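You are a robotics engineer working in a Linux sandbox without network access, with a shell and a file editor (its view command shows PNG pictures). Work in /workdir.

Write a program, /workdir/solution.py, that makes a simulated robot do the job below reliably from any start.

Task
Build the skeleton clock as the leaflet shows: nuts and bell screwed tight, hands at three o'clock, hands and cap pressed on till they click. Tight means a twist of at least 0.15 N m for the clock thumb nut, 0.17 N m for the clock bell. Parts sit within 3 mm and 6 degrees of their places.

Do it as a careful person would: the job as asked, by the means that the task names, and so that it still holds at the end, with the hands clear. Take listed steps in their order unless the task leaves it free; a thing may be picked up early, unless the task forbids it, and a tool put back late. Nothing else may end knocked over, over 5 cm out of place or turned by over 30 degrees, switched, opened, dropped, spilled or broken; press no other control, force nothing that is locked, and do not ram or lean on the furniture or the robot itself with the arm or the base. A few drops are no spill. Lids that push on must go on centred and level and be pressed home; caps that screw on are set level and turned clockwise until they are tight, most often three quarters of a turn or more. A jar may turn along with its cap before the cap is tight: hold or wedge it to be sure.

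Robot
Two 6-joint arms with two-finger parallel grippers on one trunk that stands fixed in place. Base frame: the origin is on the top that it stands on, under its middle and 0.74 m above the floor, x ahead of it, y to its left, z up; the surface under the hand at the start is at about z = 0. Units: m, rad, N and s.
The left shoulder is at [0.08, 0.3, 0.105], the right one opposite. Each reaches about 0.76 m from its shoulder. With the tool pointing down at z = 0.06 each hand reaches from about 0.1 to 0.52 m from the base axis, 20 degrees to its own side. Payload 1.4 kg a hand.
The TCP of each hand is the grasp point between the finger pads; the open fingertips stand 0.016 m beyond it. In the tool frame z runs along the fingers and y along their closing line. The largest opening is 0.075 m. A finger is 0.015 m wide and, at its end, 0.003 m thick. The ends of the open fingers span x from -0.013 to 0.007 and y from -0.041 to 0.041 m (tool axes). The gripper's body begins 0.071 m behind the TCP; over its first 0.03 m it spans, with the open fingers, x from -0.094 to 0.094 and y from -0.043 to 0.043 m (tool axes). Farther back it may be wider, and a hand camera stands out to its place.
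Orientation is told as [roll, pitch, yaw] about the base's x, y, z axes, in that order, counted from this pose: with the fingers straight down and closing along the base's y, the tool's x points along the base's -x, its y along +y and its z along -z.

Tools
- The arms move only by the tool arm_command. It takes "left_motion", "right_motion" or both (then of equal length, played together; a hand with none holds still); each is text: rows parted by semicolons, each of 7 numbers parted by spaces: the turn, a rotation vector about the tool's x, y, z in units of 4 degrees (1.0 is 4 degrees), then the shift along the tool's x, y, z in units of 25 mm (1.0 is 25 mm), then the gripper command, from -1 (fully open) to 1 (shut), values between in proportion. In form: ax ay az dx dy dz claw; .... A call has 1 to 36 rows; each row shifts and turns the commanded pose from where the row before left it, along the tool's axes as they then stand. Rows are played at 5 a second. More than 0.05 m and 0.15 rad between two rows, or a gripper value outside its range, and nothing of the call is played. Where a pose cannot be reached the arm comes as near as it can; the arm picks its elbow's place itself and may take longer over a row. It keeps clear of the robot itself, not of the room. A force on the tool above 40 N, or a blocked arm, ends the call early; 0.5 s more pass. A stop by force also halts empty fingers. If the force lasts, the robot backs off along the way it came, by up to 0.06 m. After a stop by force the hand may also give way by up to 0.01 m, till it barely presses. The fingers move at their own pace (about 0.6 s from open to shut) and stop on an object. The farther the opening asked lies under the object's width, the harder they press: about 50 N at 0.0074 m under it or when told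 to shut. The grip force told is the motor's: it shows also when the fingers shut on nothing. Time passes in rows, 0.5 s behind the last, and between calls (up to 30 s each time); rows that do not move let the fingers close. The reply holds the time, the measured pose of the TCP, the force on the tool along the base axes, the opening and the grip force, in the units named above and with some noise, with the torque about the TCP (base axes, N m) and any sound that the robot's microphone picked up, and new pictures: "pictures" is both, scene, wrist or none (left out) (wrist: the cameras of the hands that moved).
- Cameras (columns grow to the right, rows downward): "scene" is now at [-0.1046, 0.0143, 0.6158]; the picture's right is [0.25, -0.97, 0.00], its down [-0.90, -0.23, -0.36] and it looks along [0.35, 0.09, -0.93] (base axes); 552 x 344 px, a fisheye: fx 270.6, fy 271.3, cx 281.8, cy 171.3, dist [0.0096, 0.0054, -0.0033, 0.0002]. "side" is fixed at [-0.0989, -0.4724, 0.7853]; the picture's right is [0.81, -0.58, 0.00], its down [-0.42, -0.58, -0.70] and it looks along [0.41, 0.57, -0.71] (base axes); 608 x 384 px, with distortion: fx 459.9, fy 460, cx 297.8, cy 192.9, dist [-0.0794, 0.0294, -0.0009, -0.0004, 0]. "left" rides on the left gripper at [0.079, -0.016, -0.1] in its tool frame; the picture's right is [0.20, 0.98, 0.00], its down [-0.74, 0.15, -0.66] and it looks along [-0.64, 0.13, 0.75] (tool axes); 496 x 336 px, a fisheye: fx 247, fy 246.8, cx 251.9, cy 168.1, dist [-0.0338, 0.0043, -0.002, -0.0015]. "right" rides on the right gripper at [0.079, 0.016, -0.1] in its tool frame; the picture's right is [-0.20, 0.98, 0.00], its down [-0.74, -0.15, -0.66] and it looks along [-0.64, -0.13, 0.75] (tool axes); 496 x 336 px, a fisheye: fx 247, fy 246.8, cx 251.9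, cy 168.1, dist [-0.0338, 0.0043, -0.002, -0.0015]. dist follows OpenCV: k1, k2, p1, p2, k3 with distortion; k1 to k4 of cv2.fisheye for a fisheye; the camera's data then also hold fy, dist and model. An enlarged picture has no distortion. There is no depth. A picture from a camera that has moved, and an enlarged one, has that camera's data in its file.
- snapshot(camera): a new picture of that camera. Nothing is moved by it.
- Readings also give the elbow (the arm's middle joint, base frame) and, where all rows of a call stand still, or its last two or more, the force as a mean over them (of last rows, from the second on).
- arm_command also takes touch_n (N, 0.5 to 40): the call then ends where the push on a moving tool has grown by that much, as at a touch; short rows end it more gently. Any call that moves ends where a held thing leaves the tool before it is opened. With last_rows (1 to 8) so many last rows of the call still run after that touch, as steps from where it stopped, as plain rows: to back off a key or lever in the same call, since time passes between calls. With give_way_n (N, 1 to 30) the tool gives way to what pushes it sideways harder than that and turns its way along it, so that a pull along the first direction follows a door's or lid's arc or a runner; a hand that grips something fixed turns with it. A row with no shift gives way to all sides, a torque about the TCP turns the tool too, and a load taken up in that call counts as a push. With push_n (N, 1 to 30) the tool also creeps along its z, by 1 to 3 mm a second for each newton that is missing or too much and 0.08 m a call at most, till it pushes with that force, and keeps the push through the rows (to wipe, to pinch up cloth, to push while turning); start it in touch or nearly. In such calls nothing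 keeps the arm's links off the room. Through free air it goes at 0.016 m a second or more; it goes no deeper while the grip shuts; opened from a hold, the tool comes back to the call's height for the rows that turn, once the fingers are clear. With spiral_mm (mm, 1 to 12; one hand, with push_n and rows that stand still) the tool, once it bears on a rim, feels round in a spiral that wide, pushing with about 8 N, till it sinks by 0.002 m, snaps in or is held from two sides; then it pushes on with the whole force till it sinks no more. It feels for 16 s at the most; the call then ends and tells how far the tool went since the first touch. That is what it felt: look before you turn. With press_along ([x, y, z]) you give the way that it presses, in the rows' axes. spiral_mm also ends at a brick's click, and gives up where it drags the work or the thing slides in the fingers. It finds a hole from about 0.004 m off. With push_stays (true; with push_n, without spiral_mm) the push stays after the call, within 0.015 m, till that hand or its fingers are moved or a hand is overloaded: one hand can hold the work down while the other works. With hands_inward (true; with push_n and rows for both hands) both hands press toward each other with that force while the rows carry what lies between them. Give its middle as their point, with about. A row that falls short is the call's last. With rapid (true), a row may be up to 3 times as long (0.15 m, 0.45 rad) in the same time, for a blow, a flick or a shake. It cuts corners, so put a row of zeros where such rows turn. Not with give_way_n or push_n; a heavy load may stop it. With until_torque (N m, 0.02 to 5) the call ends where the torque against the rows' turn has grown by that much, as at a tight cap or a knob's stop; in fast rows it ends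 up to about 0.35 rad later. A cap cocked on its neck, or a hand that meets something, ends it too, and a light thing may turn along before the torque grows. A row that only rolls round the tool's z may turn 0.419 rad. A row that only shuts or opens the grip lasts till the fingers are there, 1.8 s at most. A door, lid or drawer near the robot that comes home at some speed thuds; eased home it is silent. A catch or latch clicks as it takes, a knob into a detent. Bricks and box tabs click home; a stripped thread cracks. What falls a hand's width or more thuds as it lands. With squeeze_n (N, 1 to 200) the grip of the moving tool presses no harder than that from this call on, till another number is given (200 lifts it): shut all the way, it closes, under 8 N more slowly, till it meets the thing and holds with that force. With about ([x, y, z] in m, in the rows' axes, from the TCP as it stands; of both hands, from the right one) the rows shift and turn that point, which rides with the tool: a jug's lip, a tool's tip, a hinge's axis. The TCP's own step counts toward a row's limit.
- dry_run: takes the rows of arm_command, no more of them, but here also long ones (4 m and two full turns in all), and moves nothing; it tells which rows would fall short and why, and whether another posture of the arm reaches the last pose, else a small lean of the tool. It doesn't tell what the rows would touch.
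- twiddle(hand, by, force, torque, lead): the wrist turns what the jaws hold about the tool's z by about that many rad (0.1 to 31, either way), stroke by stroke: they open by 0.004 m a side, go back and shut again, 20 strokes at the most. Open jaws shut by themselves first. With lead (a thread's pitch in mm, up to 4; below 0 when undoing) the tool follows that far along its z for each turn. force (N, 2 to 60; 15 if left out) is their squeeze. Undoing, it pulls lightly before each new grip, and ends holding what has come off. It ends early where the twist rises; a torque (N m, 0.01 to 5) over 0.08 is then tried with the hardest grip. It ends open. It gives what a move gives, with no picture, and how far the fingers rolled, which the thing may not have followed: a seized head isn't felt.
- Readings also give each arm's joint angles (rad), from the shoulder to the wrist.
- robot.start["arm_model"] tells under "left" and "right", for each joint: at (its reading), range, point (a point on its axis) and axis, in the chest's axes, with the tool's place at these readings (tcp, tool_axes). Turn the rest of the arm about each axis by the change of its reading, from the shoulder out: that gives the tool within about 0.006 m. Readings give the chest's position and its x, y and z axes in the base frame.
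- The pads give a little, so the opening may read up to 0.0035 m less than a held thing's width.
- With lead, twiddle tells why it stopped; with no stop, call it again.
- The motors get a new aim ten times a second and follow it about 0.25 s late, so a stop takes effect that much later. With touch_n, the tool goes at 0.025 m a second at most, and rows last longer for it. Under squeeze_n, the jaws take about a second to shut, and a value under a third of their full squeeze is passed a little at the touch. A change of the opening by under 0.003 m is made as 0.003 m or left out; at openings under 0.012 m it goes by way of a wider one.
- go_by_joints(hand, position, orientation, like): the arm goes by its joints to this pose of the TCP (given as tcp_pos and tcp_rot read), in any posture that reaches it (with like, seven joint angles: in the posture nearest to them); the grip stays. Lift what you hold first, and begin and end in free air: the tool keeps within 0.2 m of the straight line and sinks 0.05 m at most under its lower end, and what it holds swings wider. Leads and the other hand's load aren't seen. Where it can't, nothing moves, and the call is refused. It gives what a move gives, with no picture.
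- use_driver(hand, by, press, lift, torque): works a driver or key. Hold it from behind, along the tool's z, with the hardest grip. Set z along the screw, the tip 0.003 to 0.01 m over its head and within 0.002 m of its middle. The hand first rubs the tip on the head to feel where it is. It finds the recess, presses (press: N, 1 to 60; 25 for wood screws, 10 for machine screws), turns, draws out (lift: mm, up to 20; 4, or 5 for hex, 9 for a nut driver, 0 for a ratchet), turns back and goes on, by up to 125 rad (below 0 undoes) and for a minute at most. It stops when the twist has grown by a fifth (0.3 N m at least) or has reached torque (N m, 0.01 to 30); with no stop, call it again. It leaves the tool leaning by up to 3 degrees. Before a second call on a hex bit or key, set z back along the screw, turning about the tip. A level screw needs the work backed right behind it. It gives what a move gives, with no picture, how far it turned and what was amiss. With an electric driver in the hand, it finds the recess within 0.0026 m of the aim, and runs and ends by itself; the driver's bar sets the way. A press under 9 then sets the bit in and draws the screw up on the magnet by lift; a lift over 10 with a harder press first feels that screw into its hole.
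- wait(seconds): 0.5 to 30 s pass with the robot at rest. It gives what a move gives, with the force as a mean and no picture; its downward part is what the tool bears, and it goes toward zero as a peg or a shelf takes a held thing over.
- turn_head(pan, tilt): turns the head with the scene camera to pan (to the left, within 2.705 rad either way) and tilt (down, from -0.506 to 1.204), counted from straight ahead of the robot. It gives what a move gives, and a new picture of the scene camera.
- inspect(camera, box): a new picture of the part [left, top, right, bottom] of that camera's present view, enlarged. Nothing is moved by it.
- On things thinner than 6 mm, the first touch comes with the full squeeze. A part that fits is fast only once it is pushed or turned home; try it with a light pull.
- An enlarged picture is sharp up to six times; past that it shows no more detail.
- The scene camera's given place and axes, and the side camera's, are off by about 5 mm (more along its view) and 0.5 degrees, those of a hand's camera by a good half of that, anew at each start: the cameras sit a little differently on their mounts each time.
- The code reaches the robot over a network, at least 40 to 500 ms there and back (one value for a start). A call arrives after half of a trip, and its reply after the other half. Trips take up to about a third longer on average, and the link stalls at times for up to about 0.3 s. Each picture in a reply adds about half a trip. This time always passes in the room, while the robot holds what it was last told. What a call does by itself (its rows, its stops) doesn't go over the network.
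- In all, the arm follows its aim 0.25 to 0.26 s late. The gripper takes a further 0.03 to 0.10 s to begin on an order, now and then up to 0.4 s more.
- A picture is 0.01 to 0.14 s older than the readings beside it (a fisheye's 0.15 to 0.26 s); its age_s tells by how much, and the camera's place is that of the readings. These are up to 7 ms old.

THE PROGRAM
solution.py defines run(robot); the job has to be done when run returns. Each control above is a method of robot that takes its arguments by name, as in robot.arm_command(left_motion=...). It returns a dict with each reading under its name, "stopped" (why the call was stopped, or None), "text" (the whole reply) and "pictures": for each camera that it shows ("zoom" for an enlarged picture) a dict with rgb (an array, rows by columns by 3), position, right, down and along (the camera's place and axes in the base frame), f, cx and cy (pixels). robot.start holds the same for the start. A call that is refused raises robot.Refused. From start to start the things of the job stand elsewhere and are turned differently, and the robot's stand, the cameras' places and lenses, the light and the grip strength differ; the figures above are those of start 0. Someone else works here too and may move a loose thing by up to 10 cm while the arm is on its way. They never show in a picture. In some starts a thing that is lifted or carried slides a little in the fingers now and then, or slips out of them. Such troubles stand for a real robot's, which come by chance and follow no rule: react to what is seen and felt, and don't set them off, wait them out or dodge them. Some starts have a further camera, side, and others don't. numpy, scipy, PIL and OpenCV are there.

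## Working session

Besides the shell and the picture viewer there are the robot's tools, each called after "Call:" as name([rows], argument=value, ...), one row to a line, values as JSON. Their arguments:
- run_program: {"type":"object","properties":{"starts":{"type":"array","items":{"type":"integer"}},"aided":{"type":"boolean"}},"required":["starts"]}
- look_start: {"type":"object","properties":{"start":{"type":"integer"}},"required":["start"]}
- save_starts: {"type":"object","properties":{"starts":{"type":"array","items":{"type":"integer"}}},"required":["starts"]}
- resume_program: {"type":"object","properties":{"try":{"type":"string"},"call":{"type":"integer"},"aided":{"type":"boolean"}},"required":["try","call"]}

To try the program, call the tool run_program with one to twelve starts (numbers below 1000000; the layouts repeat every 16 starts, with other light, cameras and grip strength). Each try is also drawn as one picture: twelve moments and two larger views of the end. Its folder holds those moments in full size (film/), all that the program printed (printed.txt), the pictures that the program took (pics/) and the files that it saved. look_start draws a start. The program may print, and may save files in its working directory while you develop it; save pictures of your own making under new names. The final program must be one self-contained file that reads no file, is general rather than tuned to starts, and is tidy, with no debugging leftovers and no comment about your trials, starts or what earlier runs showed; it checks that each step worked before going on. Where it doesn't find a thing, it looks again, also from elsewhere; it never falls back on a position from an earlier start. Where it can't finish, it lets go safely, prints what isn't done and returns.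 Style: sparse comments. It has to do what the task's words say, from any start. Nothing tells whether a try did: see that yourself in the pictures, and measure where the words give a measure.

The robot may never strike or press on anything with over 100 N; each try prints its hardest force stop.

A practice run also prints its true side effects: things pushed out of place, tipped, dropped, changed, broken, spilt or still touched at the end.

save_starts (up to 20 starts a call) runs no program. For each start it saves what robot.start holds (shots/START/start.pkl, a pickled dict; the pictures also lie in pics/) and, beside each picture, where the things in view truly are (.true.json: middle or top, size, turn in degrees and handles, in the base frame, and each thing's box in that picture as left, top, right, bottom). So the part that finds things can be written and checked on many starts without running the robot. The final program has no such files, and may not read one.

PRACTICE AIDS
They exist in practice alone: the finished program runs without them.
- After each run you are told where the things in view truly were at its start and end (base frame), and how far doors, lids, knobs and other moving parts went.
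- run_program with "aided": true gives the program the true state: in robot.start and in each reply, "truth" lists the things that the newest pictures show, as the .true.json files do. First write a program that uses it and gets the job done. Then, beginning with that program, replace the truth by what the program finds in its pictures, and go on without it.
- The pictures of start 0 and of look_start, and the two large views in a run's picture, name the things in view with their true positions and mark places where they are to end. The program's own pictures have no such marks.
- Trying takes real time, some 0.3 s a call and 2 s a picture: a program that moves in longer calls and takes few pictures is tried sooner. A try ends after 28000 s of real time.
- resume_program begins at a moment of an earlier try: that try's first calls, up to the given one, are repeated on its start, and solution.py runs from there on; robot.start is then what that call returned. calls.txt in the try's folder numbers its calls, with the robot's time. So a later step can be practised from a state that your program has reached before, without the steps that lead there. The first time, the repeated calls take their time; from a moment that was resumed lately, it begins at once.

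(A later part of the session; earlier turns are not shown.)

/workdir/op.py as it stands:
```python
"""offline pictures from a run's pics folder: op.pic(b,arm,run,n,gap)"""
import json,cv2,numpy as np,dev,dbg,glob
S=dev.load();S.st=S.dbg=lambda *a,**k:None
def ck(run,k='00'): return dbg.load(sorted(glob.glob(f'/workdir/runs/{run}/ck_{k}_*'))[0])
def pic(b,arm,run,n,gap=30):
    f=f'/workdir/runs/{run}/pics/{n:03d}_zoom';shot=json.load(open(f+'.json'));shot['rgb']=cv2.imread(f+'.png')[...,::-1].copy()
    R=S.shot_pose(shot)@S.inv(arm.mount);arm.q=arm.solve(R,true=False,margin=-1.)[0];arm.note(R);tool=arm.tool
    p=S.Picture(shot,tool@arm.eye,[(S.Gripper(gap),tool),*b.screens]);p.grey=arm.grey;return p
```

```bash
cd /workdir && cat src/h_build.py
```

```text
# ---------------------------------------------------------------- building

TIGHT = {NUT: .15, BELL: .17}
TRAVEL = {NUT: 6, BELL: 3, HOUR: 1, MINUTE: 1, CAP: 1}


class Builder(Handler):
    """Puts the parts on the clock. Seats are poses in the base's axes; at rise above its seat, a part meets its pin."""
    drift, drags = np.eye(4), ()

    def rebase(self, place):
        before, self.base, self.drift = self.base, level(place, DECK), np.eye(4)
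        for thing in self.fixed:
            thing.place = self.base @ inv(before) @ thing.place

    def sight(self, arm, point, part, place):
        """A picture of the clock round a point on it, and the base's pose as it shows behind the part."""
        screens, doubt = [(part.shape, place)], (3, 3, 3, .015, .015, .02)
        picture = arm.look(carry(self.base, point), 90)
        fit = Fit(self.clock, self.base @ self.drift, [picture], doubt, 2, screens)
        if fit.score < .62:
            stances = [at(0, 0, self.base[2, 3] + up, yaw_of(self.base) + turn)
                       for up, turn in product(range(-6, 7, 3), (-.09, -.045, 0, .045, .09))]
            starts = [M for _, M in best_places(picture, self.clock, stances, grid(self.base[:2, 3], 24, 2), 2, 4, 4)]
            fit = best_of([fit] + [Fit(self.clock, M, [picture], doubt, 2, screens) for M in [self.base] + starts])
        fit = Fit(self.clock, fit.pose, [picture], (1, 1, 1, .006, .006, .006), .7, screens)
        dbg('base', picture, None, fit, self.base, self.clock, screens)  #DBG
        if fit.score < .45:
            fit = fit_widely(arm.look(carry(self.base, (10, 0, 0)), 230, screens), self.clock, self.base, 110, .54)
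            if fit.score > .6:
                self.rebase(fit.pose)
            raise Trouble('the clock does not show where it was')
        if apart(fit.pose, self.base) > 4:
            self.rebase(fit.pose)
        self.drift = inv(self.base) @ fit.pose
        return picture, fit.pose

    def gauge(self, arm, part, seat, rise):
        """The seat's pose as seen, and the held part's pose in the seat's axes."""
        picture, base = self.sight(arm, carry(seat, UP * rise * .6), part, arm.tool @ self.hold)
        self.check_hold(arm, part, picture)
        off = inv(base @ seat) @ arm.tool @ self.hold
        print('   miss', off[:3, 3].round(2), np.degrees(turn_of(off)).round(2))  #DBG
        return base @ seat, off

    def line_up(self, arm, part, seat, rise, free):
        """Brings the held part to just over its pins, by sight; if not free, it is on one of them already."""
        for count in range(10):
            goal, off = self.gauge(arm, part, seat, rise)
            aside, turn = off[:2, 3], abs(yaw_of(off)) * part.radius * part.keyed
            steady = norm(aside) < .5 + .04 * count and (count or not free)
            if count == 9 or steady and off[2, 3] < rise + 4.5 and tilt_of(off) < .012 + .002 * count and turn < 1:
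                return goal
            over = goal @ at(*aside * (.35 if count > 1 else 0), rise + (2 if count else 3)) @ inv(self.hold)
            askew = norm(turn_of(inv(arm.tool) @ over)) > .12
            if askew and self.merit(arm, goal @ inv(self.hold), over, self.width, self.cloud(arm)) <= 0:
                raise Trouble(f'the {part.name} has turned in the fingers')
            arm.approach(over) if free else arm.move(over, pace=5)

    def enter(self, arm, part, seat, rise, end, free):
        """Gets the held part over the tip of its pin and down to end. After a miss it tries a little nearer or farther;
        a part that is on one pin and has caught on another is rubbed across the middle."""
        for shift in 0, 0, .9, -.9, 1.6, -1.6:
            sightline = turned_like(np.eye(4), inv(self.base) @ arm.tool @ DOWN)[:3, 0]
            goal = self.line_up(arm, part, at(*shift * free * sightline) @ seat, rise, free)
            arm.feel(raised(goal, max(rise - 8, -1.5)) @ inv(self.hold), 6, 2, 9)
            goal, off = self.gauge(arm, part, seat, rise)
            for _ in range(0 if free else 4):
                if part.highest(off) < max(rise - 3.5, 1.8):
                    break
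                st(arm, f'caught {part.highest(off):.1f}')  #DBG
                arm.relax()
                mirrored = at(*-1.5 * off[:2, 3], max(part.highest(off) - 5, -1.5), -yaw_of(off))
                arm.move(goal @ mirrored @ inv(self.hold), pace=1)
                goal, off = self.gauge(arm, part, seat, rise)
            st(arm, f'entered {rise - part.highest(off):.1f}')  #DBG
            if part.highest(off) < max(rise - 3.5 - 2 * free, 1.8) and norm(off[:2, 3]) < 2:
                if rise - end < 12 or arm.feel(raised(goal, end) @ inv(self.hold), 8, 2, np.inf) < 3:
                    return
                goal, off = self.gauge(arm, part, seat, rise)
                st(arm, f'stuck {part.highest(off):.1f}')  #DBG
                if part.highest(off) < end + 3.5:
                    return
            arm.move(raised(arm.tool, rise + 5 - off[2, 3]), pace=8)
        raise Trouble(f'the {part.name} does not go onto its pin')

    def thread(self, arm, part, seat, rises):
        """Lowers the held part down its pins till it rests."""
        for rise, onward in zip(rises, (*rises[1:], -8)):
            self.enter(arm, part, seat, rise, onward + 7, rise == rises[0])

    def seated(self, arm, part, seat, rise):
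        """The part and its pose in the base's axes, if from some side it shows on its pin."""
        middle = UP * part.height / 2
        near = apart(arm.tool, self.base @ seat) < 25 and arm.tool[2, 2] < -.9
        goals, best = list(islice(self.viewpoints(arm, carry(self.base @ seat, middle)), 3)), (.5, None, None)
        for goal in [None] * int(near) + goals:
            if goal is not None and not self.goes(arm, goal):
                continue
            _, base = self.sight(arm, seat[:3, 3], part, self.base @ seat)
            picture = arm.look(carry(base @ seat, middle), part.reach + 15, [(self.clock, base)])
            fit = Fit(part.shape, base @ seat, [picture], part.doubt(1, 2, .02), 1.5)
            if fit.score < .65:
                stances = [at(0, 0, up, turn) for up, turn in product(np.arange(0, rise, 2.5), circle(2 * part.turns if part.keyed else 1))]
                scores = [picture.scan(part.rough, base @ seat @ stance, np.zeros((1, 3)), 2)[0] for stance in stances]
                others = [Fit(part.shape, base @ seat @ stances[i], [picture], part.doubt(1, 2, .04), 1.5) for i in np.argsort(scores)[-5:]]
                fit = max([fit] + others, key=lambda other: (other.score + .04 * (other is fit)) * min(other.count / (fit.count + 1), 1))
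            dbg('seated', picture, part, fit, base @ seat)  #DBG
            place = twelve_ahead(picture, fit.pose) if part is DIAL else fit.pose
            ray, off = place[:3, 3] - picture.camera[:3, 3], (base @ seat - place)[:2, 3]
            place = at(*ray * np.clip(ray[:2] @ off / (ray[:2] @ ray[:2] + .06 * ray @ ray), -.025, .025)) @ place
            if fit.score > best[0] and fit.count > 50 and apart(place, base @ seat) < 5:
                best = fit.score, Thing(part, place, eye=picture.camera[:3, 3]), inv(base) @ place
            if best[0] > .65:
                break
        return best[1:]

    def sweep(self, arm, waist, axis):
        """The widest range of headings, clockwise, through which the hand can turn a waist on this upright axis."""
        cloud, best, run = self.cloud(arm), [], []
        for heading in arm.bearing(axis) + np.arange(1.8, -1.65, -.1):
            tool = at(*axis) @ waist.grasp(heading, .1)
            free = arm.ease(cloud, tool, raised(tool, 5)) > 0 and self.room(raised(tool, 2), waist.width + 13, cloud) > 0
            run = run + [heading] if free else []
            best = max(best, run, key=len)
        if len(best) < 4:
            raise Trouble('there is no room to turn the hand')
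        return best

    def take_hold(self, arm, thing, waist, heading, squeeze):
        """Shuts the fingers, which are over it, round a part on its thread."""
        if not self.locate(arm, thing, 3):
            raise Trouble(f'the {thing.part.name} does not show on its thread')
        goal = at(*thing.place[:3, 3] + UP) @ waist.grasp(heading, .1)
        height = arm.tool[2, 3] - goal[2, 3]
        if height > 8:
            arm.settle(raised(goal, height), 1., 2)
            if arm.feel(goal) > 2.5:
                self.release(arm, waist.width + 13, height)
                raise Trouble(f'something is in the way by the {thing.part.name}')
        arm.settle(goal, 1., 2)
        arm.shut(squeeze)
        if abs(arm.gap + 1 - waist.width) > 3:
            self.release(arm, waist.width + 13, 40)
            raise Trouble(f'the fingers missed the {thing.part.name}')

    def run_down(self, arm, thing):
        """Turns a part down its thread, stroke by stroke, till it resists; gives the wrist's torque in free strokes."""
        part, waist, drags = thing.part, thing.part.waist, []
        headings = self.sweep(arm, waist, thing.place[:3, 3])

        def grasp(heading, up):
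            return at(*thing.place[:3, 3] + up * UP) @ waist.grasp(heading, .1)

        arm.open(waist.width + 13)
        self.go(arm, grasp(headings[0], part.height - waist.floor + 8))
        for _ in range(80 * TRAVEL[part] // len(headings) + 2):
            self.take_hold(arm, thing, waist, headings[0], 30 if part is NUT else 200)
            axis, start = thing.place[:3, 3], arm.tool
            stopped = arm.move(*(spun(start, axis, heading - headings[0]) for heading in headings[1:]), until_torque=.2)
            st(arm, f'turned z {thing.place[2, 3]:.1f}')  #DBG
            if stopped and arm.gap > waist.width - 4:
                break
            drags.append(arm.torque[2])
            arm.open(waist.width + 13)
            now = int(np.argmin(abs(wrap(headings - heading_of(arm.tool)))))
            arm.move(*(grasp(heading, 3) for heading in headings[now::-1]), fine=False)
        else:
            self.take_hold(arm, thing, waist, headings[0], 200)
        self.drags += tuple(drags[:-1])
        return min(np.median(self.drags or [.15]), .15)

    def screw(self, arm, thing):
        """Screws a part home, at last by its widest waist and in small steps; tells whether it got tight."""
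        part, waist = thing.part, thing.part.waists[-1]
        drag, torques = self.run_down(arm, thing), []
        if waist is not part.waist:
            heading = np.median(self.sweep(arm, waist, thing.place[:3, 3])) + .1
            self.release(arm, waist.width + 13, 15)
            self.go(arm, at(*thing.place[:3, 3] + 36 * UP) @ waist.grasp(heading, .1))
            self.take_hold(arm, thing, waist, heading, 200)
        arm.shut()
        while len(torques) < 18 and not (len(torques) > 1 and min(torques[-2:]) > TIGHT[part] + .06):
            arm.move(spun(arm.tool, thing.place[:3, 3], -.03), pace=10)
            torques.append(arm.torque[2] - drag)
            st(arm, f'tighten {drag:.2f}')  #DBG
        self.release(arm, waist.width + 13, part.height - waist.height + 39)
        print(f'The {part.name} has taken a twist of {min(torques[-2:]):.2f} N m.')
        return min(torques[-2:]) > TIGHT[part] + .06 or np.median(torques[-8:]) > TIGHT[part] + .03

    def press(self, arm, thing):
        """Pushes on the part's top with the fingertips, either side of the arbor; tells whether it clicked."""
        part, cloud = thing.part, self.cloud(arm)

        def over(up, turn, lean):
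            top = carry(thing.place, UP * part.height)
            return tool_at(top + up * UP, arm.bearing(top) + turn, lean) @ at(-3, 0)

        way = max(product((0, .6, -.6), (.1, .25)), key=lambda way: arm.ease(cloud, over(0, *way), over(15, *way)) - way[1])
        arm.open(20)
        self.go(arm, over(14, *way))
        for up in 6, 3:
            if not self.locate(arm, thing, 3):
                raise Trouble(f'the {part.name} does not show on the arbor')
            arm.approach(over(up, *way))
        arm.open(3 if part is CAP else 7)
        arm.feel(over(-2, *way), 5, early=4)
        for force in 10, 15, 20, 25, 30, None:
            if arm.clicked:
                break
            if force:
                arm.send([arm.row()] * 10, push_n=force, press_along=[float(k) for k in -arm.tool[2, :3]])
            else:
                arm.move(raised(arm.tool, -4), pace=1)
            st(arm, f'pressed {force} {arm.reply.get("heard")}')  #DBG
        arm.lift(20, 4)
        arm.hang_free()
        self.release(arm, 24, 30)
        return arm.clicked

    def fetch(self, part, seat, rise, thing=None):
        """Gets such a part into the left hand, held so that it can go to the seat; gives the seat as it will be turned."""
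        arm, seat = self.left, self.base @ seat
        for _ in range(5):
            things = [thing] if thing else self.find(part)
            for thing in things:
                options = [grip.seating(arm.eye[:3, 3]) for grip in grips(thing, [part.waist])]
                merit, grip, goal = self.plan(arm, thing, options, seat, rise + 12)
                print('plan', part.name, thing.middle.round(), round(thing.score, 2), 'tilt %.0f' % np.degrees(tilt_of(thing.place)), 'merit', round(merit, 2))  #DBG
                if merit > .2 / (1 + 3 * self.cramped):
                    self.pick(arm, thing, grip)
                    return inv(self.base) @ goal
            self.stage(things[self.cramped % len(things)], seat)
            thing = None
        raise Trouble(f'the {part.name} does not come within reach')

    def fit(self, part, seat, *rises):
        """Puts such a part on its seat and makes it fast; tells whether it was felt or heard to be fast."""
        arm, travel = self.left, TRAVEL.get(part, 0)
        rest, placed, fast, tries, self.barred = raised(seat, travel), False, not travel, 0, ()
        for _ in range(20):
            try:
                placed &= self.holder is None or self.slipped
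                self.recover(not placed)
                thing, place = self.seated(arm, part, seat if fast else rest, rises[0]) if placed else (None, None)
                up = part.highest(inv(seat) @ place) if thing else np.inf
                askew = abs(yaw_of(inv(seat) @ place)) * part.keyed if thing else 0
                if up < travel + 2 and tilt_of(place) < .07 and askew < (.09 if tries or not travel else .05):
                    done = fast and up < 2 if part in TIGHT else fast or arm.clicked
                    if done or tries > 2:
                        self.clock.add(part.shape, seat, edges=True)
                        self.fixed.append(Thing(part, self.base @ seat))
                        return done
                    tries += 1
                    fast = self.screw(arm, thing) if part in TIGHT else self.press(arm, thing)
                    continue
                if placed and not thing and self.seek(part, carry(self.base, seat[:3, 3])):
                    placed = any(apart(other.place, self.base @ seat) < 4 for other in self.loose(part))
                    if placed:
                        self.things = [other for other in self.things if apart(other.place, self.base @ seat) > 4]
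                        continue
                turned = self.fetch(part, rest, rises[0], thing)
                placed, fast, tries, arm.clicked = False, not travel, 0, False
                self.bring(arm, part, self.base @ turned, rises[0] + 10)
                placed = True
                self.thread(arm, part, turned, rises)
                if part.keyed: self.gauge(arm, part, turned, 0)  #DBG
                self.let_go(arm, 35)
            except SETBACKS as trouble:
                print(f'Trying again: {trouble}.')
        raise Lost(f'the {part.name} does not get into its place')

    def withdraw(self):
        """Lets go of whatever is held, on the bench if it can, and parks both arms."""
        for step in self.recover, lambda: self.use(self.right), lambda: self.use(self.left):
            try:
                step()
            except (Lost, *SETBACKS) as trouble:
                print(f'While withdrawing: {trouble}.')


def steps():
    """The leaflet's steps: the part, its seat, and how far above its resting place it meets pins."""
    train = [(part, at(x, y), top) for part, (x, y, top) in zip((BARREL, BRASS, COPPER, ESCAPE, ANCHOR), PINS.values())]
    frame = [(PILLAR, at(x, y), 57) for x, y in STUDS] + [(PLATE, at(0, 0, 44), 44, 13, 3)]
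    fixings = [(NUT, at(x, y, 47), 4) for x, y in STUDS] + [(BELL, at(130, 0, 19), 22)]
    face = [(DIAL, at(0, 0, 41), 41, 6), (HOUR, at(0, 0, 58, -np.pi / 2), 29), (MINUTE, at(0, 0, 68), 19), (CAP, at(0, 0, 78), 9)]
    return train + frame + fixings + face


def run(robot):
    builder, todo, doubtful = Builder(robot), steps(), []
    try:
        builder.survey()
        while todo:
            name = todo[0][0].name
            if builder.fit(*todo[0]):
                print(f'Done: the {name}.')
            else:
                doubtful.append(name)
            del todo[0]
    except (Lost, *SETBACKS) as trouble:
        print(f'Stopped: {trouble}. Not done: {", ".join(step[0].name for step in todo)}.')
    builder.withdraw()
    if doubtful:
        print(f'In place, but not felt or heard to be fast: {", ".join(doubtful)}.')
    elif not todo:
        print('The clock is built.')
```

```bash
cd /workdir && cat src/g_hands.py; sed -n 1,200p src/b_shapes.py | head -220
```

```text
# ---------------------------------------------------------------- picking and placing

LEANS = (.1, .18, .25, .32, -.05, .4, -.2, .55, -.35, .7, -.48, -.6, .85, -.8, -.95, 1.)
WAYS = circle(24)
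# A way to leave a part at a target, turned any of the ways: its pose there as it is let go, and once it has come to rest.
Option = namedtuple('Option', 'worth grip ways release rest', defaults=(np.eye(4), np.eye(4)))


def best_first(options):
    return sorted(options, key=lambda option: -option.worth)


def backed(tool, by):
    return tool @ at(0, 0, -by)


def turned_like(M, other):
    """M, turned about its own z to be nearest to the other."""
    R = M[:3, :3].T @ other[:3, :3]
    return M @ at(0, 0, 0, np.arctan2(R[1, 0] - R[0, 1], R[0, 0] + R[1, 1]))


def clearance(tool, thing):
    """How far the tool has to draw back for its fingertips to be higher than the thing."""
    return max(thing.heights.max() - Gripper(0).lowest_finger(tool), 0) / max(-tool[2, 2], .5)


class Grip:
    """A way to hold a part by a waist; grasp is the TCP's pose in the part's axes."""

    def __init__(self, part, waist, grasp, worth=1.):
        self.part, self.waist, self.grasp, self.worth, self.merit = part, waist, grasp, worth, None

    def restings(self):
        """The best options for leaving the part on the bench; the more upright it comes to rest, the better."""
        part, yaw, hand = self.part, heading_of(self.grasp), Gripper(self.waist.width + 8)
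        if part is PLATE:
            return [Option(self.worth, self, [0])]
        x, _, z = (at(0, 0, 0, -yaw) @ self.grasp)[:3, 2]
        rests, leans, options = part.topples(yaw), wrap(np.arctan2(x, -z) - TILTS), []
        worths = self.worth * np.exp(-1.2 * abs(rests) - .8 * abs(wrap(TILTS - rests))) * (1 - .2 * abs(leans - .1))
        for i in np.flatnonzero((abs(leans) < 1) & (rests == np.roll(rests, 1)) & (rests == np.roll(rests, -1))):
            M, rest = (part.standing(pose(turn=(0, tilt, 0)) @ at(0, 0, -part.height / 2, -yaw)) for tilt in (TILTS[i], rests[i]))
            drop = max(1 - hand.lowest_finger(M @ self.grasp), 6 - hand.lowest(M @ self.grasp), 0)
            options.append(Option(worths[i] * np.exp(-drop / 8), self, WAYS, raised(M, drop), rest))
        return best_first(options)[:6]

    def seating(self, eye):
        """The option of taking it to its seat, where a round part may be turned any way; of another, much should show from eye."""
        part, worth = self.part, self.worth * (1 - (lean_of(self.grasp) / .66) ** 2)
        if not part.keyed:
            return Option(worth, self, WAYS - heading_of(self.grasp))
        rim = part.shape.edges[norm(part.shape.edges[:, :2], axis=1) > .4 * part.radius, :3]
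        hidden = Gripper(self.waist.width).hides(carry(inv(self.grasp), rim), eye) | part.shape.hides(rim, carry(self.grasp, eye))
        return Option(worth * (1 - .7 * hidden.mean() ** 2), self, [0])


def grips(thing, waists, fine=False):
    """All ways in which the fingers fit round these waists of a thing and keep over what it lies on."""
    part, found, bottom = thing.part, [], thing.heights.min()
    ways, leans = (circle(48), np.arange(-1, 1.11, .05)) if fine else (WAYS, LEANS)
    first = np.arctan2(thing.place[2, 1], thing.place[2, 0]) if np.sin(tilt_of(thing.place)) > .05 else 0
    floor, leeway = (-1, 10) if part is PLATE else (bottom + 1.5, 5)
    for (rank, waist), yaw in product(enumerate(waists), (np.pi / 2, -np.pi / 2) if part is PLATE else first + ways):
        x, y, z = (thing.place @ at(0, 0, 0, yaw))[2, :3]
        for lean in leans if abs(y) < .3 else ():
            tool = thing.place @ waist.grasp(yaw, lean + np.arctan2(-x, z))
            lift = max(floor - Gripper(waist.width + 12).lowest_finger(tool), 0)
            grasp = inv(thing.place) @ raised(tool, lift)
            own = carry(inv(grasp), part.points)
            if lift < leeway and all(Gripper(waist.width + by).finger_distance(own).min() > .9 for by in (3, 12)):
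                found.append(Grip(part, waist, grasp, .8 ** rank * (1 - .2 * abs(lean - .1) - .5 * abs(y) - .04 * lift)))
    return found


class Handler(Bench):
    """Finds, picks up and sets down parts. While a part is held, hold is its pose in tool axes."""
    holder = held = hold = width = None
    barred = ()

    def find(self, part):
        """The loose parts of that kind, nearest first; if none is known, the bench is searched again."""
        for turn, arm in product((0, 1, 2), (self.left, self.right)):
            if self.loose(part) or self.confirm(part, .5):
                break
            print(f'Searching for the {part.name}.')
            self.search(part, self.cover(arm, turn))
        if not self.loose(part):
            raise Lost(f'the {part.name} is not to be found')
        return sorted(self.loose(part), key=lambda thing: self.left.radius(thing.middle) + 500 * (thing.score < .65))

    def locate(self, arm, thing, span):
        """Looks closely at a thing and corrects its place; tells whether it is there."""
        part, before = thing.part, thing.place
        picture = arm.look(thing.middle, part.reach + span + 6, self.screens * (thing in self.things))
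        loose = part.doubt(span, 4, .08)
        fits = [Fit(part.shape, before, [picture], loose, 2)]
        if span > 5 or fits[0].score < .6:
            stances = [at(0, 0, z) @ at(*-before[:2, 3]) @ before for z in range(-9, 10, 3)]
            for _, M in best_places(picture, part.rough, stances, grid(before[:2, 3], max(span, 8), 1.5), 1.5, 5, 4):
                fits.append(Fit(part.shape, M, [picture], loose, 1.5))
        fit = max(fits, key=lambda fit: rating(picture, part, fit) * min(fit.count / 60, 1) - .002 * (fit.pose - before)[2, 3] ** 2)
        if tilt_of(fit.pose) < .05:
            fit = Fit(part.shape, level(fit.pose), [picture], part.doubt(2, 3, .004), .7)
        dbg('locate', picture, part, fit, before)  #DBG
        if max(rating(picture, part, fit), fit.score - .1) < (.36 if norm((fit.pose - before)[:3, 3]) < 3.5 else .5):
            return False
        place = twelve_ahead(picture, fit.pose) if part is DIAL else fit.pose
        thing.place, thing.eye = place if part.keyed else turned_like(place, before), picture.camera[:3, 3]
        self.things = [other for other in self.things if other is thing or other.part is PLATE
                       or norm(other.middle - thing.middle) > min(part.radius, 12) + min(other.part.radius, 12) - 4]
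        return True

    def merit(self, arm, tool, start, gap, cloud):
        """How good it is to come straight from start to tool: 1 at best, not above 0 if it can't be done."""
        heading = wrap(heading_of(tool) - arm.bearing(tool[:3, 3]))
        barred = any(apart(bar, tool) < 25 and norm(turn_of(inv(bar) @ tool)) < .4 for bar in self.barred)
        if barred or -tool[2, 2] < .45 or Gripper(gap).lowest(tool) < 4 or abs(heading) > 2.3:
            return -1.
        ease = arm.ease(cloud, tool, start)
        room = min(self.room(M, gap, cloud) for M in (start, (start + tool) / 2, tool)) + min(self.cramped, 4) if ease > 0 else 0
        return -1. if room < 1 else min(ease, room / 5) * (1 - .04 * abs(heading))

    def grasp_merit(self, arm, thing, grip, cloud):
        tool = thing.place @ grip.grasp
        return self.merit(arm, tool, backed(tool, clearance(tool, thing) + 12), grip.waist.width + 12, cloud)

    def plan(self, arm, thing, options, target, rise, liking=lambda rest: 1., least=0.):
        """The best (merit, grip, goal) among the options for taking the thing to the target from rise above it."""
        cloud, known, best = self.cloud(arm, thing), {}, (least, None, None)
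        for worth, grip, ways, release, rest in best_first(options):
            if best[0] > (.85 if best[1] else 1) * worth:
                break
            if grip.merit is None:
                grip.merit = self.grasp_merit(arm, thing, grip, cloud)
            for way in ways if grip.merit > .05 and worth * grip.merit > best[0] else ():
                turned = target @ at(0, 0, 0, way)
                tool = turned @ release @ grip.grasp
                key = grip.waist, *np.round(tool[:3] * (12, 12, 12, .25)).ravel()
                if key not in known:
                    known[key] = self.merit(arm, tool, raised(tool, rise), grip.waist.width + 7, cloud)
                merit = worth * (min(grip.merit, known[key]) + .1 * (grip.merit + known[key])) / 1.2
                if known[key] > .05 and merit > best[0] and merit * liking(turned @ rest) > best[0]:
                    best = merit * liking(turned @ rest), grip, turned @ release
        return best

    def pick(self, arm, thing, grip):
        """Takes the thing up; if it is not as planned, notes what was seen and gives up."""
        part, planned, grasp, width = thing.part, thing.place, grip.grasp, grip.waist.width
        clear = clearance(planned @ grasp, thing)
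        print('pick', arm.side, part.name, thing.middle.round(), 'tilt %.0f' % np.degrees(tilt_of(planned)), 'waist', part.waists.index(grip.waist), 'lean %.2f' % -np.arcsin((planned @ grasp)[2, 0]), 'merit %.2f' % grip.merit)  #DBG
        self.use(arm)
        arm.open(min(width + 13, 75))
        self.barred += planned @ grasp,
        self.go(arm, backed(planned @ grasp, clear + 22), then=[planned @ grasp], but=thing)
        for span, back in (20, clear + 6), (4, clear + 3):
            if not self.locate(arm, thing, span):
                self.forget(thing)
                self.seek(part, thing.middle)
                raise Trouble(f'the {part.name} is not where it was')
            if norm(turn_of(inv(planned) @ thing.place)) > .15 or apart(planned, thing.place) > 15:
                self.examine(thing, arm)
                raise Trouble(f'the {part.name} lies otherwise than it seemed')
            arm.settle(backed(thing.place @ grasp, back), 1.)
        if arm.feel(thing.place @ grasp) > (4 if part is PLATE else 2.5):
            st(arm, 'blocked')  #DBG
            arm.move(backed(arm.tool, clear + 10), pace=15)
            raise Trouble(f'something is in the way by the {part.name}')
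        self.locate(arm, thing, 2)
        arm.settle(thing.place @ grasp, 1.5, 1)
        arm.shut()
        st(arm, 'shut')  #DBG
        if not -4 < arm.gap - width < 1.5:
            self.release(arm, width + 13, clear + 10)
            self.examine(thing, arm)
            raise Trouble(f'the fingers missed the {part.name}')
        self.forget(thing)
        self.holder, self.held, self.hold, self.width = arm, part, inv(arm.tool) @ thing.place, width
        self.hold[1, 3] -= carry(self.hold, UP * grip.waist.height)[1]
        self.barred, self.cramped = self.barred[:-1], 0
        arm.lift(30, 12)
        self.check_hold(arm, part)

    def check_hold(self, arm, part, picture=None):
        """Measures how the part sits in the fingers."""
        if self.slipped:
            raise Trouble(f'the {part.name} has slipped from the fingers')
        guess = arm.tool @ self.hold
        slide = 0 if picture else .5
        picture = picture or arm.look(carry(guess, UP * part.height / 2), part.reach + 10)
        fit = Fit(part.shape, guess, [picture], part.doubt(1.5, 1.5, .02), 1.5)
        pivot = arm.tool @ at(0, 0, TIP - 4)
        for enough, turns in (.6, (-.3, -.15, 0, .15, .3)), (.45, (-.9, -.75, -.6, -.45, .45, .6, .75, .9)):
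            if fit.score < enough:
                starts = [pivot @ pose((x, 0, z), (0, turn, 0)) @ inv(pivot) @ guess for x, z, turn in product((-3, 0, 3), (-3, 0, 3, 6), turns)]
                other = best_of(Fit(part.shape, M, [picture], part.doubt(2, 2, .08), 1.5) for M in starts)
                fit = other if other.score > max(fit.score + .08, 1 - enough) else fit
        dbg('hold', picture, part, fit, guess)  #DBG
        if fit.score > .4:
            ray, back = fit.pose[:3, 3] - picture.camera[:3, 3], (guess - fit.pose)[:3, 3]
            blur = (.02 + .25 * norm(ray) / picture.f) * norm(ray) / part.reach
            slide += norm(np.cross(back, ray)) / norm(ray)
            self.hold = inv(arm.tool) @ at(*ray * (back @ ray) / (ray @ ray) * blur ** 2 / (blur ** 2 + slide ** 2)) @ fit.pose

    def release(self, arm, gap, back):
        arm.relax()
        arm.open(min(gap, 75))
        self.holder = self.hold = None
        arm.follow([arm.solve(backed(arm.tool, by), arm.q, stiff=60.)[0] for by in np.linspace(0, back, 5)[1:]], pace=12)

    def let_go(self, arm, margin):
        thing = Thing(self.held, arm.tool @ self.hold)
        self.release(arm, self.width + 8, clearance(arm.tool, thing) + margin)
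        return thing

    @property
    def slipped(self):
        return self.holder is not None and self.holder.gap < self.width - 5

    def recover(self, look=True):
        """After a failed try: stands a part that is still held on the bench, or looks for one that fell."""
        arm, part = self.holder, self.held
        if self.slipped:
            middle = carry(arm.tool @ self.hold, UP * part.height / 2)
            self.release(arm, self.width + 8, 25)
            if look:
                self.seek(part, middle)
        elif arm:
            self.set_down(arm, part, islice(self.free_spots(arm, Thing(part, arm.tool @ self.hold)), 8))
        elif self.left.claw > .5:
            self.left.open(self.left.gap + 13)

    def bring(self, arm, part, goal, rise):
        """Lifts the held part off any pin that it is on, and carries it to rise above goal."""
        place, rods = inv(self.base) @ arm.tool @ self.hold, self.clock.rods
        lift = rods[norm(rods[:, :2] - place[:2, 3], axis=1) < 4, 4].max(initial=-99) + 5 - place[2, 3]
        if lift > 1:
            arm.lift(lift, 8)
        self.go(arm, raised(goal, rise) @ inv(self.hold), carry(self.hold, part.skin), then=[goal @ inv(self.hold)])
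        self.check_hold(arm, part)

    def set_down(self, arm, part, spots, liking=lambda rest: 1.):
        """Leaves the held part, as upright as it can, on the first of the spots that will do; gives it as it then lies."""
        grip = Grip(part, Waist(self.width, 0), inv(self.hold))
        grip.merit = 1.
        for spot in spots:
            merit, _, goal = self.plan(arm, None, grip.restings(), spot, 15, liking)
            if merit:
                break
        else:
            raise Trouble(f'there is no room to put the {part.name} down')
        print('put', goal[:3, 3].round(), 'tilt %.0f' % np.degrees(tilt_of(goal)), 'lean %.2f' % -np.arcsin((goal @ grip.grasp)[2, 0]), 'merit %.2f' % merit)  #DBG
        upright = -self.hold[2, 2] > .6 and tilt_of(goal) < .05 and self.width == part.waist.width
        if tilt_of(goal) > .4:
            self.barred += goal @ grip.grasp,
        self.bring(arm, part, goal, 14)
        arm.feel(raised(goal, -4) @ inv(self.hold), 5, early=7)
        st(arm, 'set down')  #DBG
        thing = self.let_go(arm, 20)
        self.things.append(thing)
        if not (upright and self.locate(arm, thing, 8) or self.examine(thing)):
            self.seek(part, thing.middle)

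    def free_spots(self, arm, thing):
        """Poses on free spots that the arm and the left one reach, the handiest first; for the front plate, on the rails."""
        if thing.part is PLATE:
            yield self.rails
            return
        spots = grid((250, 150), (150, 400), 15)
        room = cKDTree(self.cloud(arm, thing)[:, :2]).query(spots[:, :2])[0] - max(thing.part.reach, 22)
        left, own = (np.array([some.radius(spot) for spot in spots]) for some in (self.left, arm))
        cost = np.maximum(abs(left - 290), abs(own - 290)) + .1 * norm(spots - self.base[:3, 3], axis=1) - 2 * np.minimum(room, 30)
        cost[~self.on_top(spots) | (room < 8) | (np.maximum(left, own) > 430) | (np.minimum(left, own) < 170)] = np.inf
        while np.isfinite(cost.min()):
            spot = spots[cost.argmin()]
            cost[norm(spots - spot, axis=1) < 35] = np.inf
            yield at(*spot)

    def is_bare(self, arm, spot, thing):
        """Whether a look shows nothing on the spot, but maybe the thing itself."""
        radius = max(thing.part.reach + 8, 28)
        if norm((thing.middle - spot)[:2]) < radius + thing.part.reach + 15 and thing.heights.min() < 5:
            return True
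        picture = self.view(arm, spot, radius + 25)
        if not picture:
            return False
        points = disc(spot, radius, 2)
        points = points[picture.inside(points) & ~Gripper(arm.gap + 4).hides(carry(inv(arm.tool), points), arm.eye[:3, 3])]
        if len(points) < radius ** 2 / 3:
            return False
        colours = picture.colours(points) + 1
        r, g, b = (colours / np.median(colours, 0)).T
        odd = (abs(r - b) > .09 * (r + g + b)) | (abs(np.log((r + g + b) / 3)) > .55)
        print('   bare', spot, len(points), odd.mean().round(3))  #DBG
        return odd.mean() < .01

    def prospects(self, thing, seat):
        """A measure of how well the left hand could go on with the thing from a pose of rest: right it, or take it to the seat."""
        part, arm, cloud, rightings, known = thing.part, self.left, self.cloud(self.left, thing), {}, {}

        def liking(rest):
            if tilt_of(rest) < .4:
                turn = yaw_of(inv(seat) @ rest) - arm.bearing(rest[:3, 3]) + arm.bearing(seat[:3, 3])
                return .65 + .35 * np.cos(turn) if part.keyed else 1.
            lying = Thing(part, rest if part.keyed else rest @ at(0, 0, 0, np.arctan2(rest[2, 1], rest[2, 0] + 1e-6)))
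            stance, hope = tuple(np.round(4 * lying.place[2, :3])), min(6 * np.exp(-1.2 * tilt_of(rest)), 1)
            key = *stance, *np.round(np.r_[5 * rest[:3, 2], rest[:2, 3] / 15])
            if stance not in rightings:
                rightings[stance] = best_first(option for grip in grips(lying, part.waists) for option in grip.restings()[:1])
            if key not in known:
                known[key] = .15 * hope
                for worth, grip, *_ in rightings[stance]:
                    if .8 * worth > known[key]:
                        known[key] = max(known[key], worth * self.grasp_merit(arm, lying, grip, cloud))
            return min(known[key] / hope, 1)

        return liking

    def stagings(self, thing, liking):
        """Arms and grips for the thing, and spots to take it to; those that leave it best come first."""
        arms = sorted((self.left, self.right), key=lambda arm: arm.radius(thing.middle))
        options = {arm: [option for grip in grips(thing, thing.part.waists, self.cramped > 0) for option in grip.restings()]
                   for arm in arms if arm.radius(thing.middle) < 740}
        for least, arm in product((.35, .14, .05, .02, .005, 0), options):
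            for spot in islice(self.free_spots(arm, thing), 16):
                _, grip, _ = self.plan(arm, thing, options[arm], spot, 15, liking, least)
                if grip:
                    yield arm, grip, spot

    def blocker(self, thing, liking):
        """A loose part without which the thing could be taken."""
        others = [other for other in self.things if other is not thing and other.part is not PLATE and other.sure]
        for other in sorted(others, key=lambda other: norm(other.middle - thing.middle))[:3]:
            other.sure = False
            free = norm(other.middle - thing.middle) < 200 and any(self.stagings(thing, liking))
            other.sure = True
            if free:
                return other
        return None

    def nudge(self, thing):
        """Pushes a thing that can't be gripped toward open room with the shut fingers."""
        arm, middle, low = self.nearer(thing.middle), thing.middle, thing.heights.min()
        points, cloud, best = carry(thing.place, thing.part.skin), self.cloud(arm, thing), (0., None, None)
        walls = cKDTree(cloud[cloud[:, 2] > low + 6][:, :2])
        for way in circle(16):
            push = np.array([np.cos(way), np.sin(way), 0])
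            rooms = np.array([min(walls.query((points + by * push)[:, :2])[0].min(), 35) for by in (0, 12, 24, 36)])
            end = middle + 50 * push
            gain = 6 + rooms[-1] - rooms[0] - .3 * (max(arm.radius(end), 450) - max(arm.radius(middle), 450))
            if rooms.min() < rooms[0] - 2 or gain < best[0] or not np.any(self.floors(end[None])):
                continue
            tip = middle * (1, 1, 0) + (low + 5) * UP - (((middle - points) @ push).max() + 12) * push
            for turn, lean in product((0, .7, -.7, 1.4, -1.4), (.1, .45, -.25, .75)):
                tool = tool_at(tip, arm.bearing(tip) + turn, lean)
                merit = gain * min(self.merit(arm, tool, backed(tool, clearance(tool, thing) + 12), 0, np.vstack([cloud, points])),
                                   self.merit(arm, at(*48 * push) @ tool, tool, 0, cloud))
                if merit > best[0]:
                    best = merit, tool, push
        merit, tool, push = best
        print('nudge', thing.part.name, middle.round(), 'merit %.1f' % merit, push)  #DBG
        if merit:
            self.use(arm)
            arm.open(0)
            self.go(arm, backed(tool, clearance(tool, thing) + 12), then=[tool])
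            if arm.feel(tool) < 4:
                arm.feel(at(*48 * push) @ tool, 12, 4, 35)
            self.release(arm, 0, clearance(tool, thing) + 12)
            arm.open(40)
            self.forget(thing)
            self.seek(thing.part, middle + 36 * push)

    def stage(self, thing, seat, onward=True):
        """Moves the thing to a bare spot, and there turns it nearer to how the left hand can take it to its seat."""
        part, liking = thing.part, self.prospects(thing, seat)
        for arm, grip, spot in islice(self.stagings(thing, liking), 12):
            if part is PLATE or self.is_bare(arm, spot[:3, 3], thing):
                self.pick(arm, thing, grip)
                return self.set_down(arm, part, [spot], liking)
        other = onward and self.cramped and self.blocker(thing, liking)
        self.barred, self.cramped = (), self.cramped + 1
        if other and self.cramped % 2 == 0:
            return self.stage(other, seat, False)
        thing = self.examine(thing)
        if thing and self.cramped > 2 and part is not PLATE:
            self.nudge(thing)
        raise Trouble(f'there is no way to take the {part.name}')


# ---------------------------------------------------------------- shapes

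class Shape:
    """A thing's edges (point, tangent, is it a printed line), its turned walls and its solid bulk."""

    def __init__(self, step=1.):
        self.step = step
        self.edges = np.zeros((0, 7))
        self.walls = np.zeros((0, 6))
        self.rods = np.zeros((0, 5))
        self.blocks = np.zeros((0, 6))
        self.domes = []

    def spread(self, length, least):
        n = max(least, int(length / self.step))
        return (np.arange(n) + .5) / n

    def ring(self, r, z, x=0., y=0., printed=False):
        a = 2 * np.pi * self.spread(2 * np.pi * min(r, 3.5 * r ** .5), 20)
        c, s, one = np.cos(a), np.sin(a), np.ones_like(a)
        self.edges = np.vstack([self.edges, np.c_[x + r * c, y + r * s, z * one, -s, c, 0 * one, printed * one]])
        return self

    def chamfer(self, r):
        """The lead-in that every bore has on its underside."""
        return self.ring(r - .25, 0).ring(r + .8, 0)

    def path(self, corners, z=None):
        corners = np.array([c if z is None else (*c, z) for c in corners], float)
        for a, b in zip(corners, corners[1:]):
            t = self.spread(norm(b - a), 2)[:, None]
            rows = np.c_[a + t * (b - a), np.tile((b - a) / norm(b - a), (len(t), 1)), 0 * t]
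            self.edges = np.vstack([self.edges, rows])
        return self

    def rectangle(self, x0, x1, y0, y1, z):
        return self.path([(x0, y0), (x1, y0), (x1, y1), (x0, y1), (x0, y0)], z)

    def wall(self, profile, x=0., y=0.):
        for (r0, z0), (r1, z1) in zip(profile, profile[1:]):
            t = self.spread(np.hypot(r1 - r0, z1 - z0), 2)
            one = np.ones_like(t)
            rows = np.c_[x * one, y * one, r0 + t * (r1 - r0), z0 + t * (z1 - z0), (z1 - z0) * one, (r0 - r1) * one]
            self.walls = np.vstack([self.walls, rows])
        return self

    def rod(self, r, z0, z1, x=0., y=0.):
        self.rods = np.vstack([self.rods, [x, y, r, z0, z1]])
        return self

    def tube(self, r, z0, z1, x=0., y=0.):
        return self.rod(r, z0, z1, x, y).wall([(r, z0 + .7), (r, z1 - .7)], x, y)

    def dome(self, r, z):
        self.domes.append((r, z * UP))
        return self

    def block(self, x0, x1, y0, y1, z0, z1):
        self.blocks = np.vstack([self.blocks, [x0, y0, z0, x1, y1, z1]])
        return self

    def add(self, other, M, edges=False):
        """Takes in the bulk, and if asked the edges, of an upright shape at M."""
        for x, y, r, z0, z1 in other.rods:
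            x, y, z = carry(M, (x, y, z0))
            self.rod(r, z, z + z1 - z0, x, y)
        self.blocks = np.vstack([self.blocks, other.blocks + np.tile(M[:3, 3], 2)])
        if edges:
            e = other.edges
            self.edges = np.vstack([self.edges, np.c_[carry(M, e[:, :3]), e[:, 3:6] @ M[:3, :3].T, e[:, 6]]])
        return self

    def core(self):
        """What of it is round about z."""
        core, e = Shape(self.step), self.edges
        core.edges = e[abs((e[:, :2] * e[:, 3:5]).sum(1)) + e[:, 6] < 1e-6]
        core.walls, core.domes, core.rods = self.walls, self.domes, self.rods[~self.rods[:, :2].any(1)]
        return core

    def skin(self):
        """Points spread over the bulk's top and rim."""
        points = []
        for x, y, r, z0, z1 in self.rods:
            for ring in np.arange(r, 0, -5):
                a = np.linspace(0, 2 * np.pi, int(1.5 * ring) + 5)[1:]
                for z in np.linspace(z0, z1, int((z1 - z0) / 10) + 2) if ring == r else (z1,):
                    points.append(np.c_[x + ring * np.cos(a), y + ring * np.sin(a), z + 0 * a])
        for x0, y0, _, x1, y1, z in self.blocks:
            x, y = np.meshgrid(np.linspace(x0, x1, int((x1 - x0) / 7) + 2), np.linspace(y0, y1, int((y1 - y0) / 7) + 2))
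            points.append(np.c_[x.ravel(), y.ravel(), np.full(x.size, z)])
        return np.vstack(points)

    def hides(self, points, eye):
        """Which points have some of this shape between them and the eye."""
        ray = (eye - points)[:, None] + 1e-9
        points = points[:, None]
        x, y, r, z0, z1 = self.rods.T
        a, b = (z0 + .15 - points[..., 2]) / ray[..., 2], (z1 - .15 - points[..., 2]) / ray[..., 2]
        t0, t1 = np.maximum(np.minimum(a, b), 0), np.minimum(np.maximum(a, b), 1)
        qx, qy = points[..., 0] - x, points[..., 1] - y
        t = np.clip(-(qx * ray[..., 0] + qy * ray[..., 1]) / (ray[..., :2] ** 2).sum(2), t0, np.maximum(t0, t1))
        hidden = ((t1 > t0) & (np.hypot(qx + t * ray[..., 0], qy + t * ray[..., 1]) < r - .1)).any(1)
        a, b = (self.blocks[:, :3] + .1 - points) / ray, (self.blocks[:, 3:] - .1 - points) / ray
        t0, t1 = np.maximum(np.minimum(a, b).max(2), 0), np.minimum(np.maximum(a, b).min(2), 1)
        return hidden | (t1 > t0).any(1)

    def outline(self, eye):
        """The edges and wall contours that are seen from eye."""
        x, y, r, z, out, up = self.walls.T
        cosine = (r - up * (eye[2] - z) / out) / (np.hypot(eye[0] - x, eye[1] - y) + 1e-9)
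        rows = [self.edges]
        for side in (1, -1):
            a = np.arctan2(eye[1] - y, eye[0] - x) + side * np.arccos(np.clip(cosine, -1, 1))
            points = np.c_[x + r * np.cos(a), y + r * np.sin(a), z]
            along = np.cross(np.c_[out * np.cos(a), out * np.sin(a), up], eye - points)
            rows.append(np.c_[points, along / norm(along, axis=1)[:, None], 0 * z][abs(cosine) < 1])
        for r, middle in self.domes:
            ray = (eye - middle) / norm(eye - middle)
            half = Shape(self.step).ring(r, 0).edges
            half = half[half[:, 0] < 0]
            M = at(*middle, np.arctan2(ray[1], ray[0])) @ pose(turn=(0, np.arccos(ray[2]), 0))
            rows.append(np.c_[carry(M, half[:, :3]), half[:, 3:6] @ M[:3, :3].T, half[:, 6]])
        rows = np.vstack(rows)
        return rows[~self.hides(rows[:, :3], eye)]
```

```bash
cd /workdir && ls runs/053_start1022/pics | sed -n '1,6p;330,345p'; cat runs/053_start1022/pics/$(ls runs/053_start1022/pics | grep json | sed -n 200p); cat dev.py | head -60; cat a25.py | head -60
```

```text
000_left.json
000_left.png
000_right.json
000_right.png
000_scene.json
000_scene.png
445_zoom.png
449_zoom.json
449_zoom.png
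458_zoom.json
458_zoom.png
461_zoom.json
461_zoom.png
464_zoom.json
464_zoom.png
467_zoom.json
467_zoom.png
471_zoom.json
471_zoom.png
474_zoom.json
474_zoom.png
477_zoom.json
{"position": [0.4272, 0.316, 0.2009], "right": [-0.2228, 0.9703, -0.0945], "down": [0.3169, 0.1638, 0.9342], "along": [0.9219, 0.1781, -0.344], "f": 509.9, "cx": 247.6, "cy": 457.5, "age_s": 0.251}import sys,glob,pickle,types,numpy as np,cv2
np.set_printoptions(precision=2,suppress=True,linewidth=200)
def source(): return ''.join(open(f).read() for f in sorted(glob.glob('/workdir/src/*.py')))
def load(text=None):
    if text is None and 'S' in sys.modules: return sys.modules['S']
    m=types.ModuleType('S');sys.modules['S']=m;exec(compile(text or source(),'S','exec'),m.__dict__);return m
def shotpose(S,p): return S.axes_pose(np.array(p['position'])*1000,p['right'],p['down'],p['along'])
def draw(pic,items,k=1,gamma=1):
    im=(255*(np.clip(pic.image,0,255)/255)**gamma).astype(np.uint8)
    if k!=1: im=cv2.resize(im,None,fx=k,fy=k,interpolation=cv2.INTER_CUBIC)
    for it in items:
        sh,M=it[:2];u=(pic.edges_of(sh,M,*it[2:3])[1]+.5)*k-.5
        for q in u: cv2.circle(im,(int(q[0]*16),int(q[1]*16)),12,(0,255,0),-1,cv2.LINE_AA,4)
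    return im
def bundle(S,make,par,free,pics,Ms,doubt,reaches=(1,.6,.3,.1,0),guesses=None):
    """refine shape parameters (numeric derivative through nearest model points)"""
    par=dict(par);Ms=list(Ms);G=list(guesses or Ms)
    for reach in reaches:
      for rep in range(2):
        sh=make(par);n=len(free);N=n+6*len(pics);H=np.eye(N)*1e-2;g=np.zeros(N);sc=[]
        shs=[make({**par,k:par[k]+1e-4}) for k in free]
        for i,(p,M) in enumerate(zip(pics,Ms)):
            p=p[0] if isinstance(p,list) else p
            f=S.Fit.match(p,sh,M,reach,())
            if not f: continue
            sl,mi,cl,sk=S.Fit.misses(M,*f);w=cl/(1+(mi/sk)**2)**2/sk**2;sc.append(np.mean(cl*np.exp(-(mi/sk)**2)))
            Jm=np.zeros((len(mi),N));Jm[:,n+6*i:n+6*i+6]=sl
            from scipy.spatial import cKDTree
            for j,s2 in enumerate(shs):
                P2=s2.outline(S.carry(S.inv(M),p.camera[:3,3]))[:,:3];d,ix=cKDTree(P2).query(f[1])
                Jm[:,j]=np.where(d<.01,((P2[ix]-f[1])*sl[:,:3]).sum(1)/1e-4,0)
            H+=Jm.T*w@Jm;g+=Jm.T@(w*mi);pr=np.array(doubt,float)**-2;s=slice(n+6*i,n+6*i+6)
            H[s,s]+=np.diag(pr);g[s]-=pr*S.twist(S.inv(G[i])@M)
        x=np.linalg.solve(H,g)
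        for j,k in enumerate(free): par[k]+=x[j]
        Ms=[M@S.pose(x[n+6*i:][:3],x[n+6*i+3:][:3]) for i,M in enumerate(Ms)]
    sd=np.sqrt(np.diag(np.linalg.inv(H)))
    print({k:(round(float(par[k]),2),round(float(sd[j]),2)) for j,k in enumerate(free)},np.array(sc))
    return par,Ms
import op,numpy as np,dev,mont,glob,json,pickle,copy,time,sys
S=op.S;run='051_start102';b=op.ck(run,'03');part=S.ESCAPE
from numpy.linalg import inv,norm
at,carry=S.at,S.carry
L=pickle.load(open(f'runs/{run}/fits.pkl','rb'));T=[l for l in L if l['n']==844][0]['pose'];t=S.Thing(part,T)
P={n:op.pic(b,b.left,run,n,28) for n in (405,408,483,496,617,620,626,794,809)}
core0,st0,scan0=copy.deepcopy(part.core),part.stances,S.Picture.scan
def scan(self, shape, stance, spots, step):
        scores = np.zeros(len(spots))
        view = inv(self.camera)
        distance = norm(spots.mean(0) - self.camera[:3, 3])
        cells = np.floor((spots[:, :2] - spots[:, :2].min(0)) / (.25 * distance)) @ (1, 1000)
        for cell in np.unique(cells):
            group = spots[cells == cell]
            M = at(*group.mean(0)) @ stance
            points, pixels, normals, _ = self.edges_of(shape, M, clip=False)
            if len(points) < 12:
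                continue
            bins = np.round(np.arctan2(normals[:, 1], normals[:, 0]) * 8 / np.pi).astype(int) % 8
            scale = self.f / carry(view, M[:3, 3])[2]
            some = np.sort(np.unique(np.c_[pixels // (2.5 * scale), (bins+1) // 2%4] @ (4, 4000, 1), return_index=True)[1])
            some = some[::len(some) // 70 + 1];bins=bins[some]
            shrink = 2 ** max(0., np.round(2 * np.log2(.55 * step * scale)) / 2)
            maps = self.edge_maps(shrink)
            seen = carry(view @ stance, points[some]).astype(np.float32) + (group @ view[:3, :3].T).astype(np.float32)[:, None]
            x, y = ((seen[..., k] / seen[..., 2].clip(1) * float(self.f / shrink) + float((self.middle[k] + .5) / shrink + 1))
                    .clip(0, maps.shape[2 - k] - 1).astype(np.int32) for k in (0, 1))
            scores[cells == cell] = maps[bins, y, x].mean(1) * min(1, 2.2 - 2.2 * abs(np.exp(.25j * np.pi * bins).mean()))
        return scores

O=pickle.load(open('tip.pkl','rb'));parts={p.name:p for p in S.LOOSE};cores={p.name:copy.deepcopy(p.core) for p in S.LOOSE};st=S.Part.stances;bp=S.best_places
def fine(self,tipped):
    out=st(self,tipped)
    for tilt in {abs(round(x,1)) for x in self.topples(0)}:
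        if .3<tilt<2.9: out+=[self.standing(S.at(0,0,0,w)@S.pose(turn=(tilt,0,0))@S.at(0,0,-self.height/2,1.4),1) for w in S.circle(44)]
    return out
def job(a):
    v,step,count=a
    S.Picture.scan=scan if 'd' in v else scan0;S.Part.stances=fine if 'f' in v else st
    S.best_places=lambda p,sh,stn,spots,step,c,*k:bp(p,sh,stn,spots,step,count,*k)
    for p in S.LOOSE:
        p.core=copy.deepcopy(cores[p.name])
        if 'p' in v and p in (S.BRASS,S.COPPER,S.ESCAPE): p.core.wall([(7.6,.7),(7.6,p.teeth[1]-3.5)]).ring(7.6,0)
    r={};t0=time.time();bads=[]
    for o in O:
        part=parts[o['part']];t=S.Thing(part,o['pose']);p=S.Picture(o['shot'],o['camera'],[(S.Gripper(30),o['tool'])]);p.grey=o['grey']
        low=t.heights.min();z=min((0,25,45,72),key=lambda z:abs(z-low))*(low>18)
        ss=S.sightings(p,part,S.disc(t.middle*(1,1,0)-(10,15,0),60,step)+z*S.UP,step,True)
        good=[s.score for s in ss if S.norm(s.middle-t.middle)<14 and abs(s.place[:3,2]@t.place[:3,2])>.9];bad=[s.score for s in ss if S.norm(s.middle-t.middle)>25]
        r.setdefault(part.name[:4],[]).append(round(100*max(good,default=0)));bads.append(max(bad,default=0))
    al=np.concatenate(list(r.values()))
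    return str(a)+' %.1fs found %d >62 %d; bad>.55 %d >.62 %d  '%((time.time()-t0)/len(O),(al>0).sum(),(al>62).sum(),sum(x>.55 for x in bads),sum(x>.62 for x in bads))+' '.join(k+':'+','.join(map(str,x)) for k,x in r.items())
from multiprocessing import Pool
for l in Pool(2).imap(job,eval(sys.argv[1])): print(l,flush=True)
```

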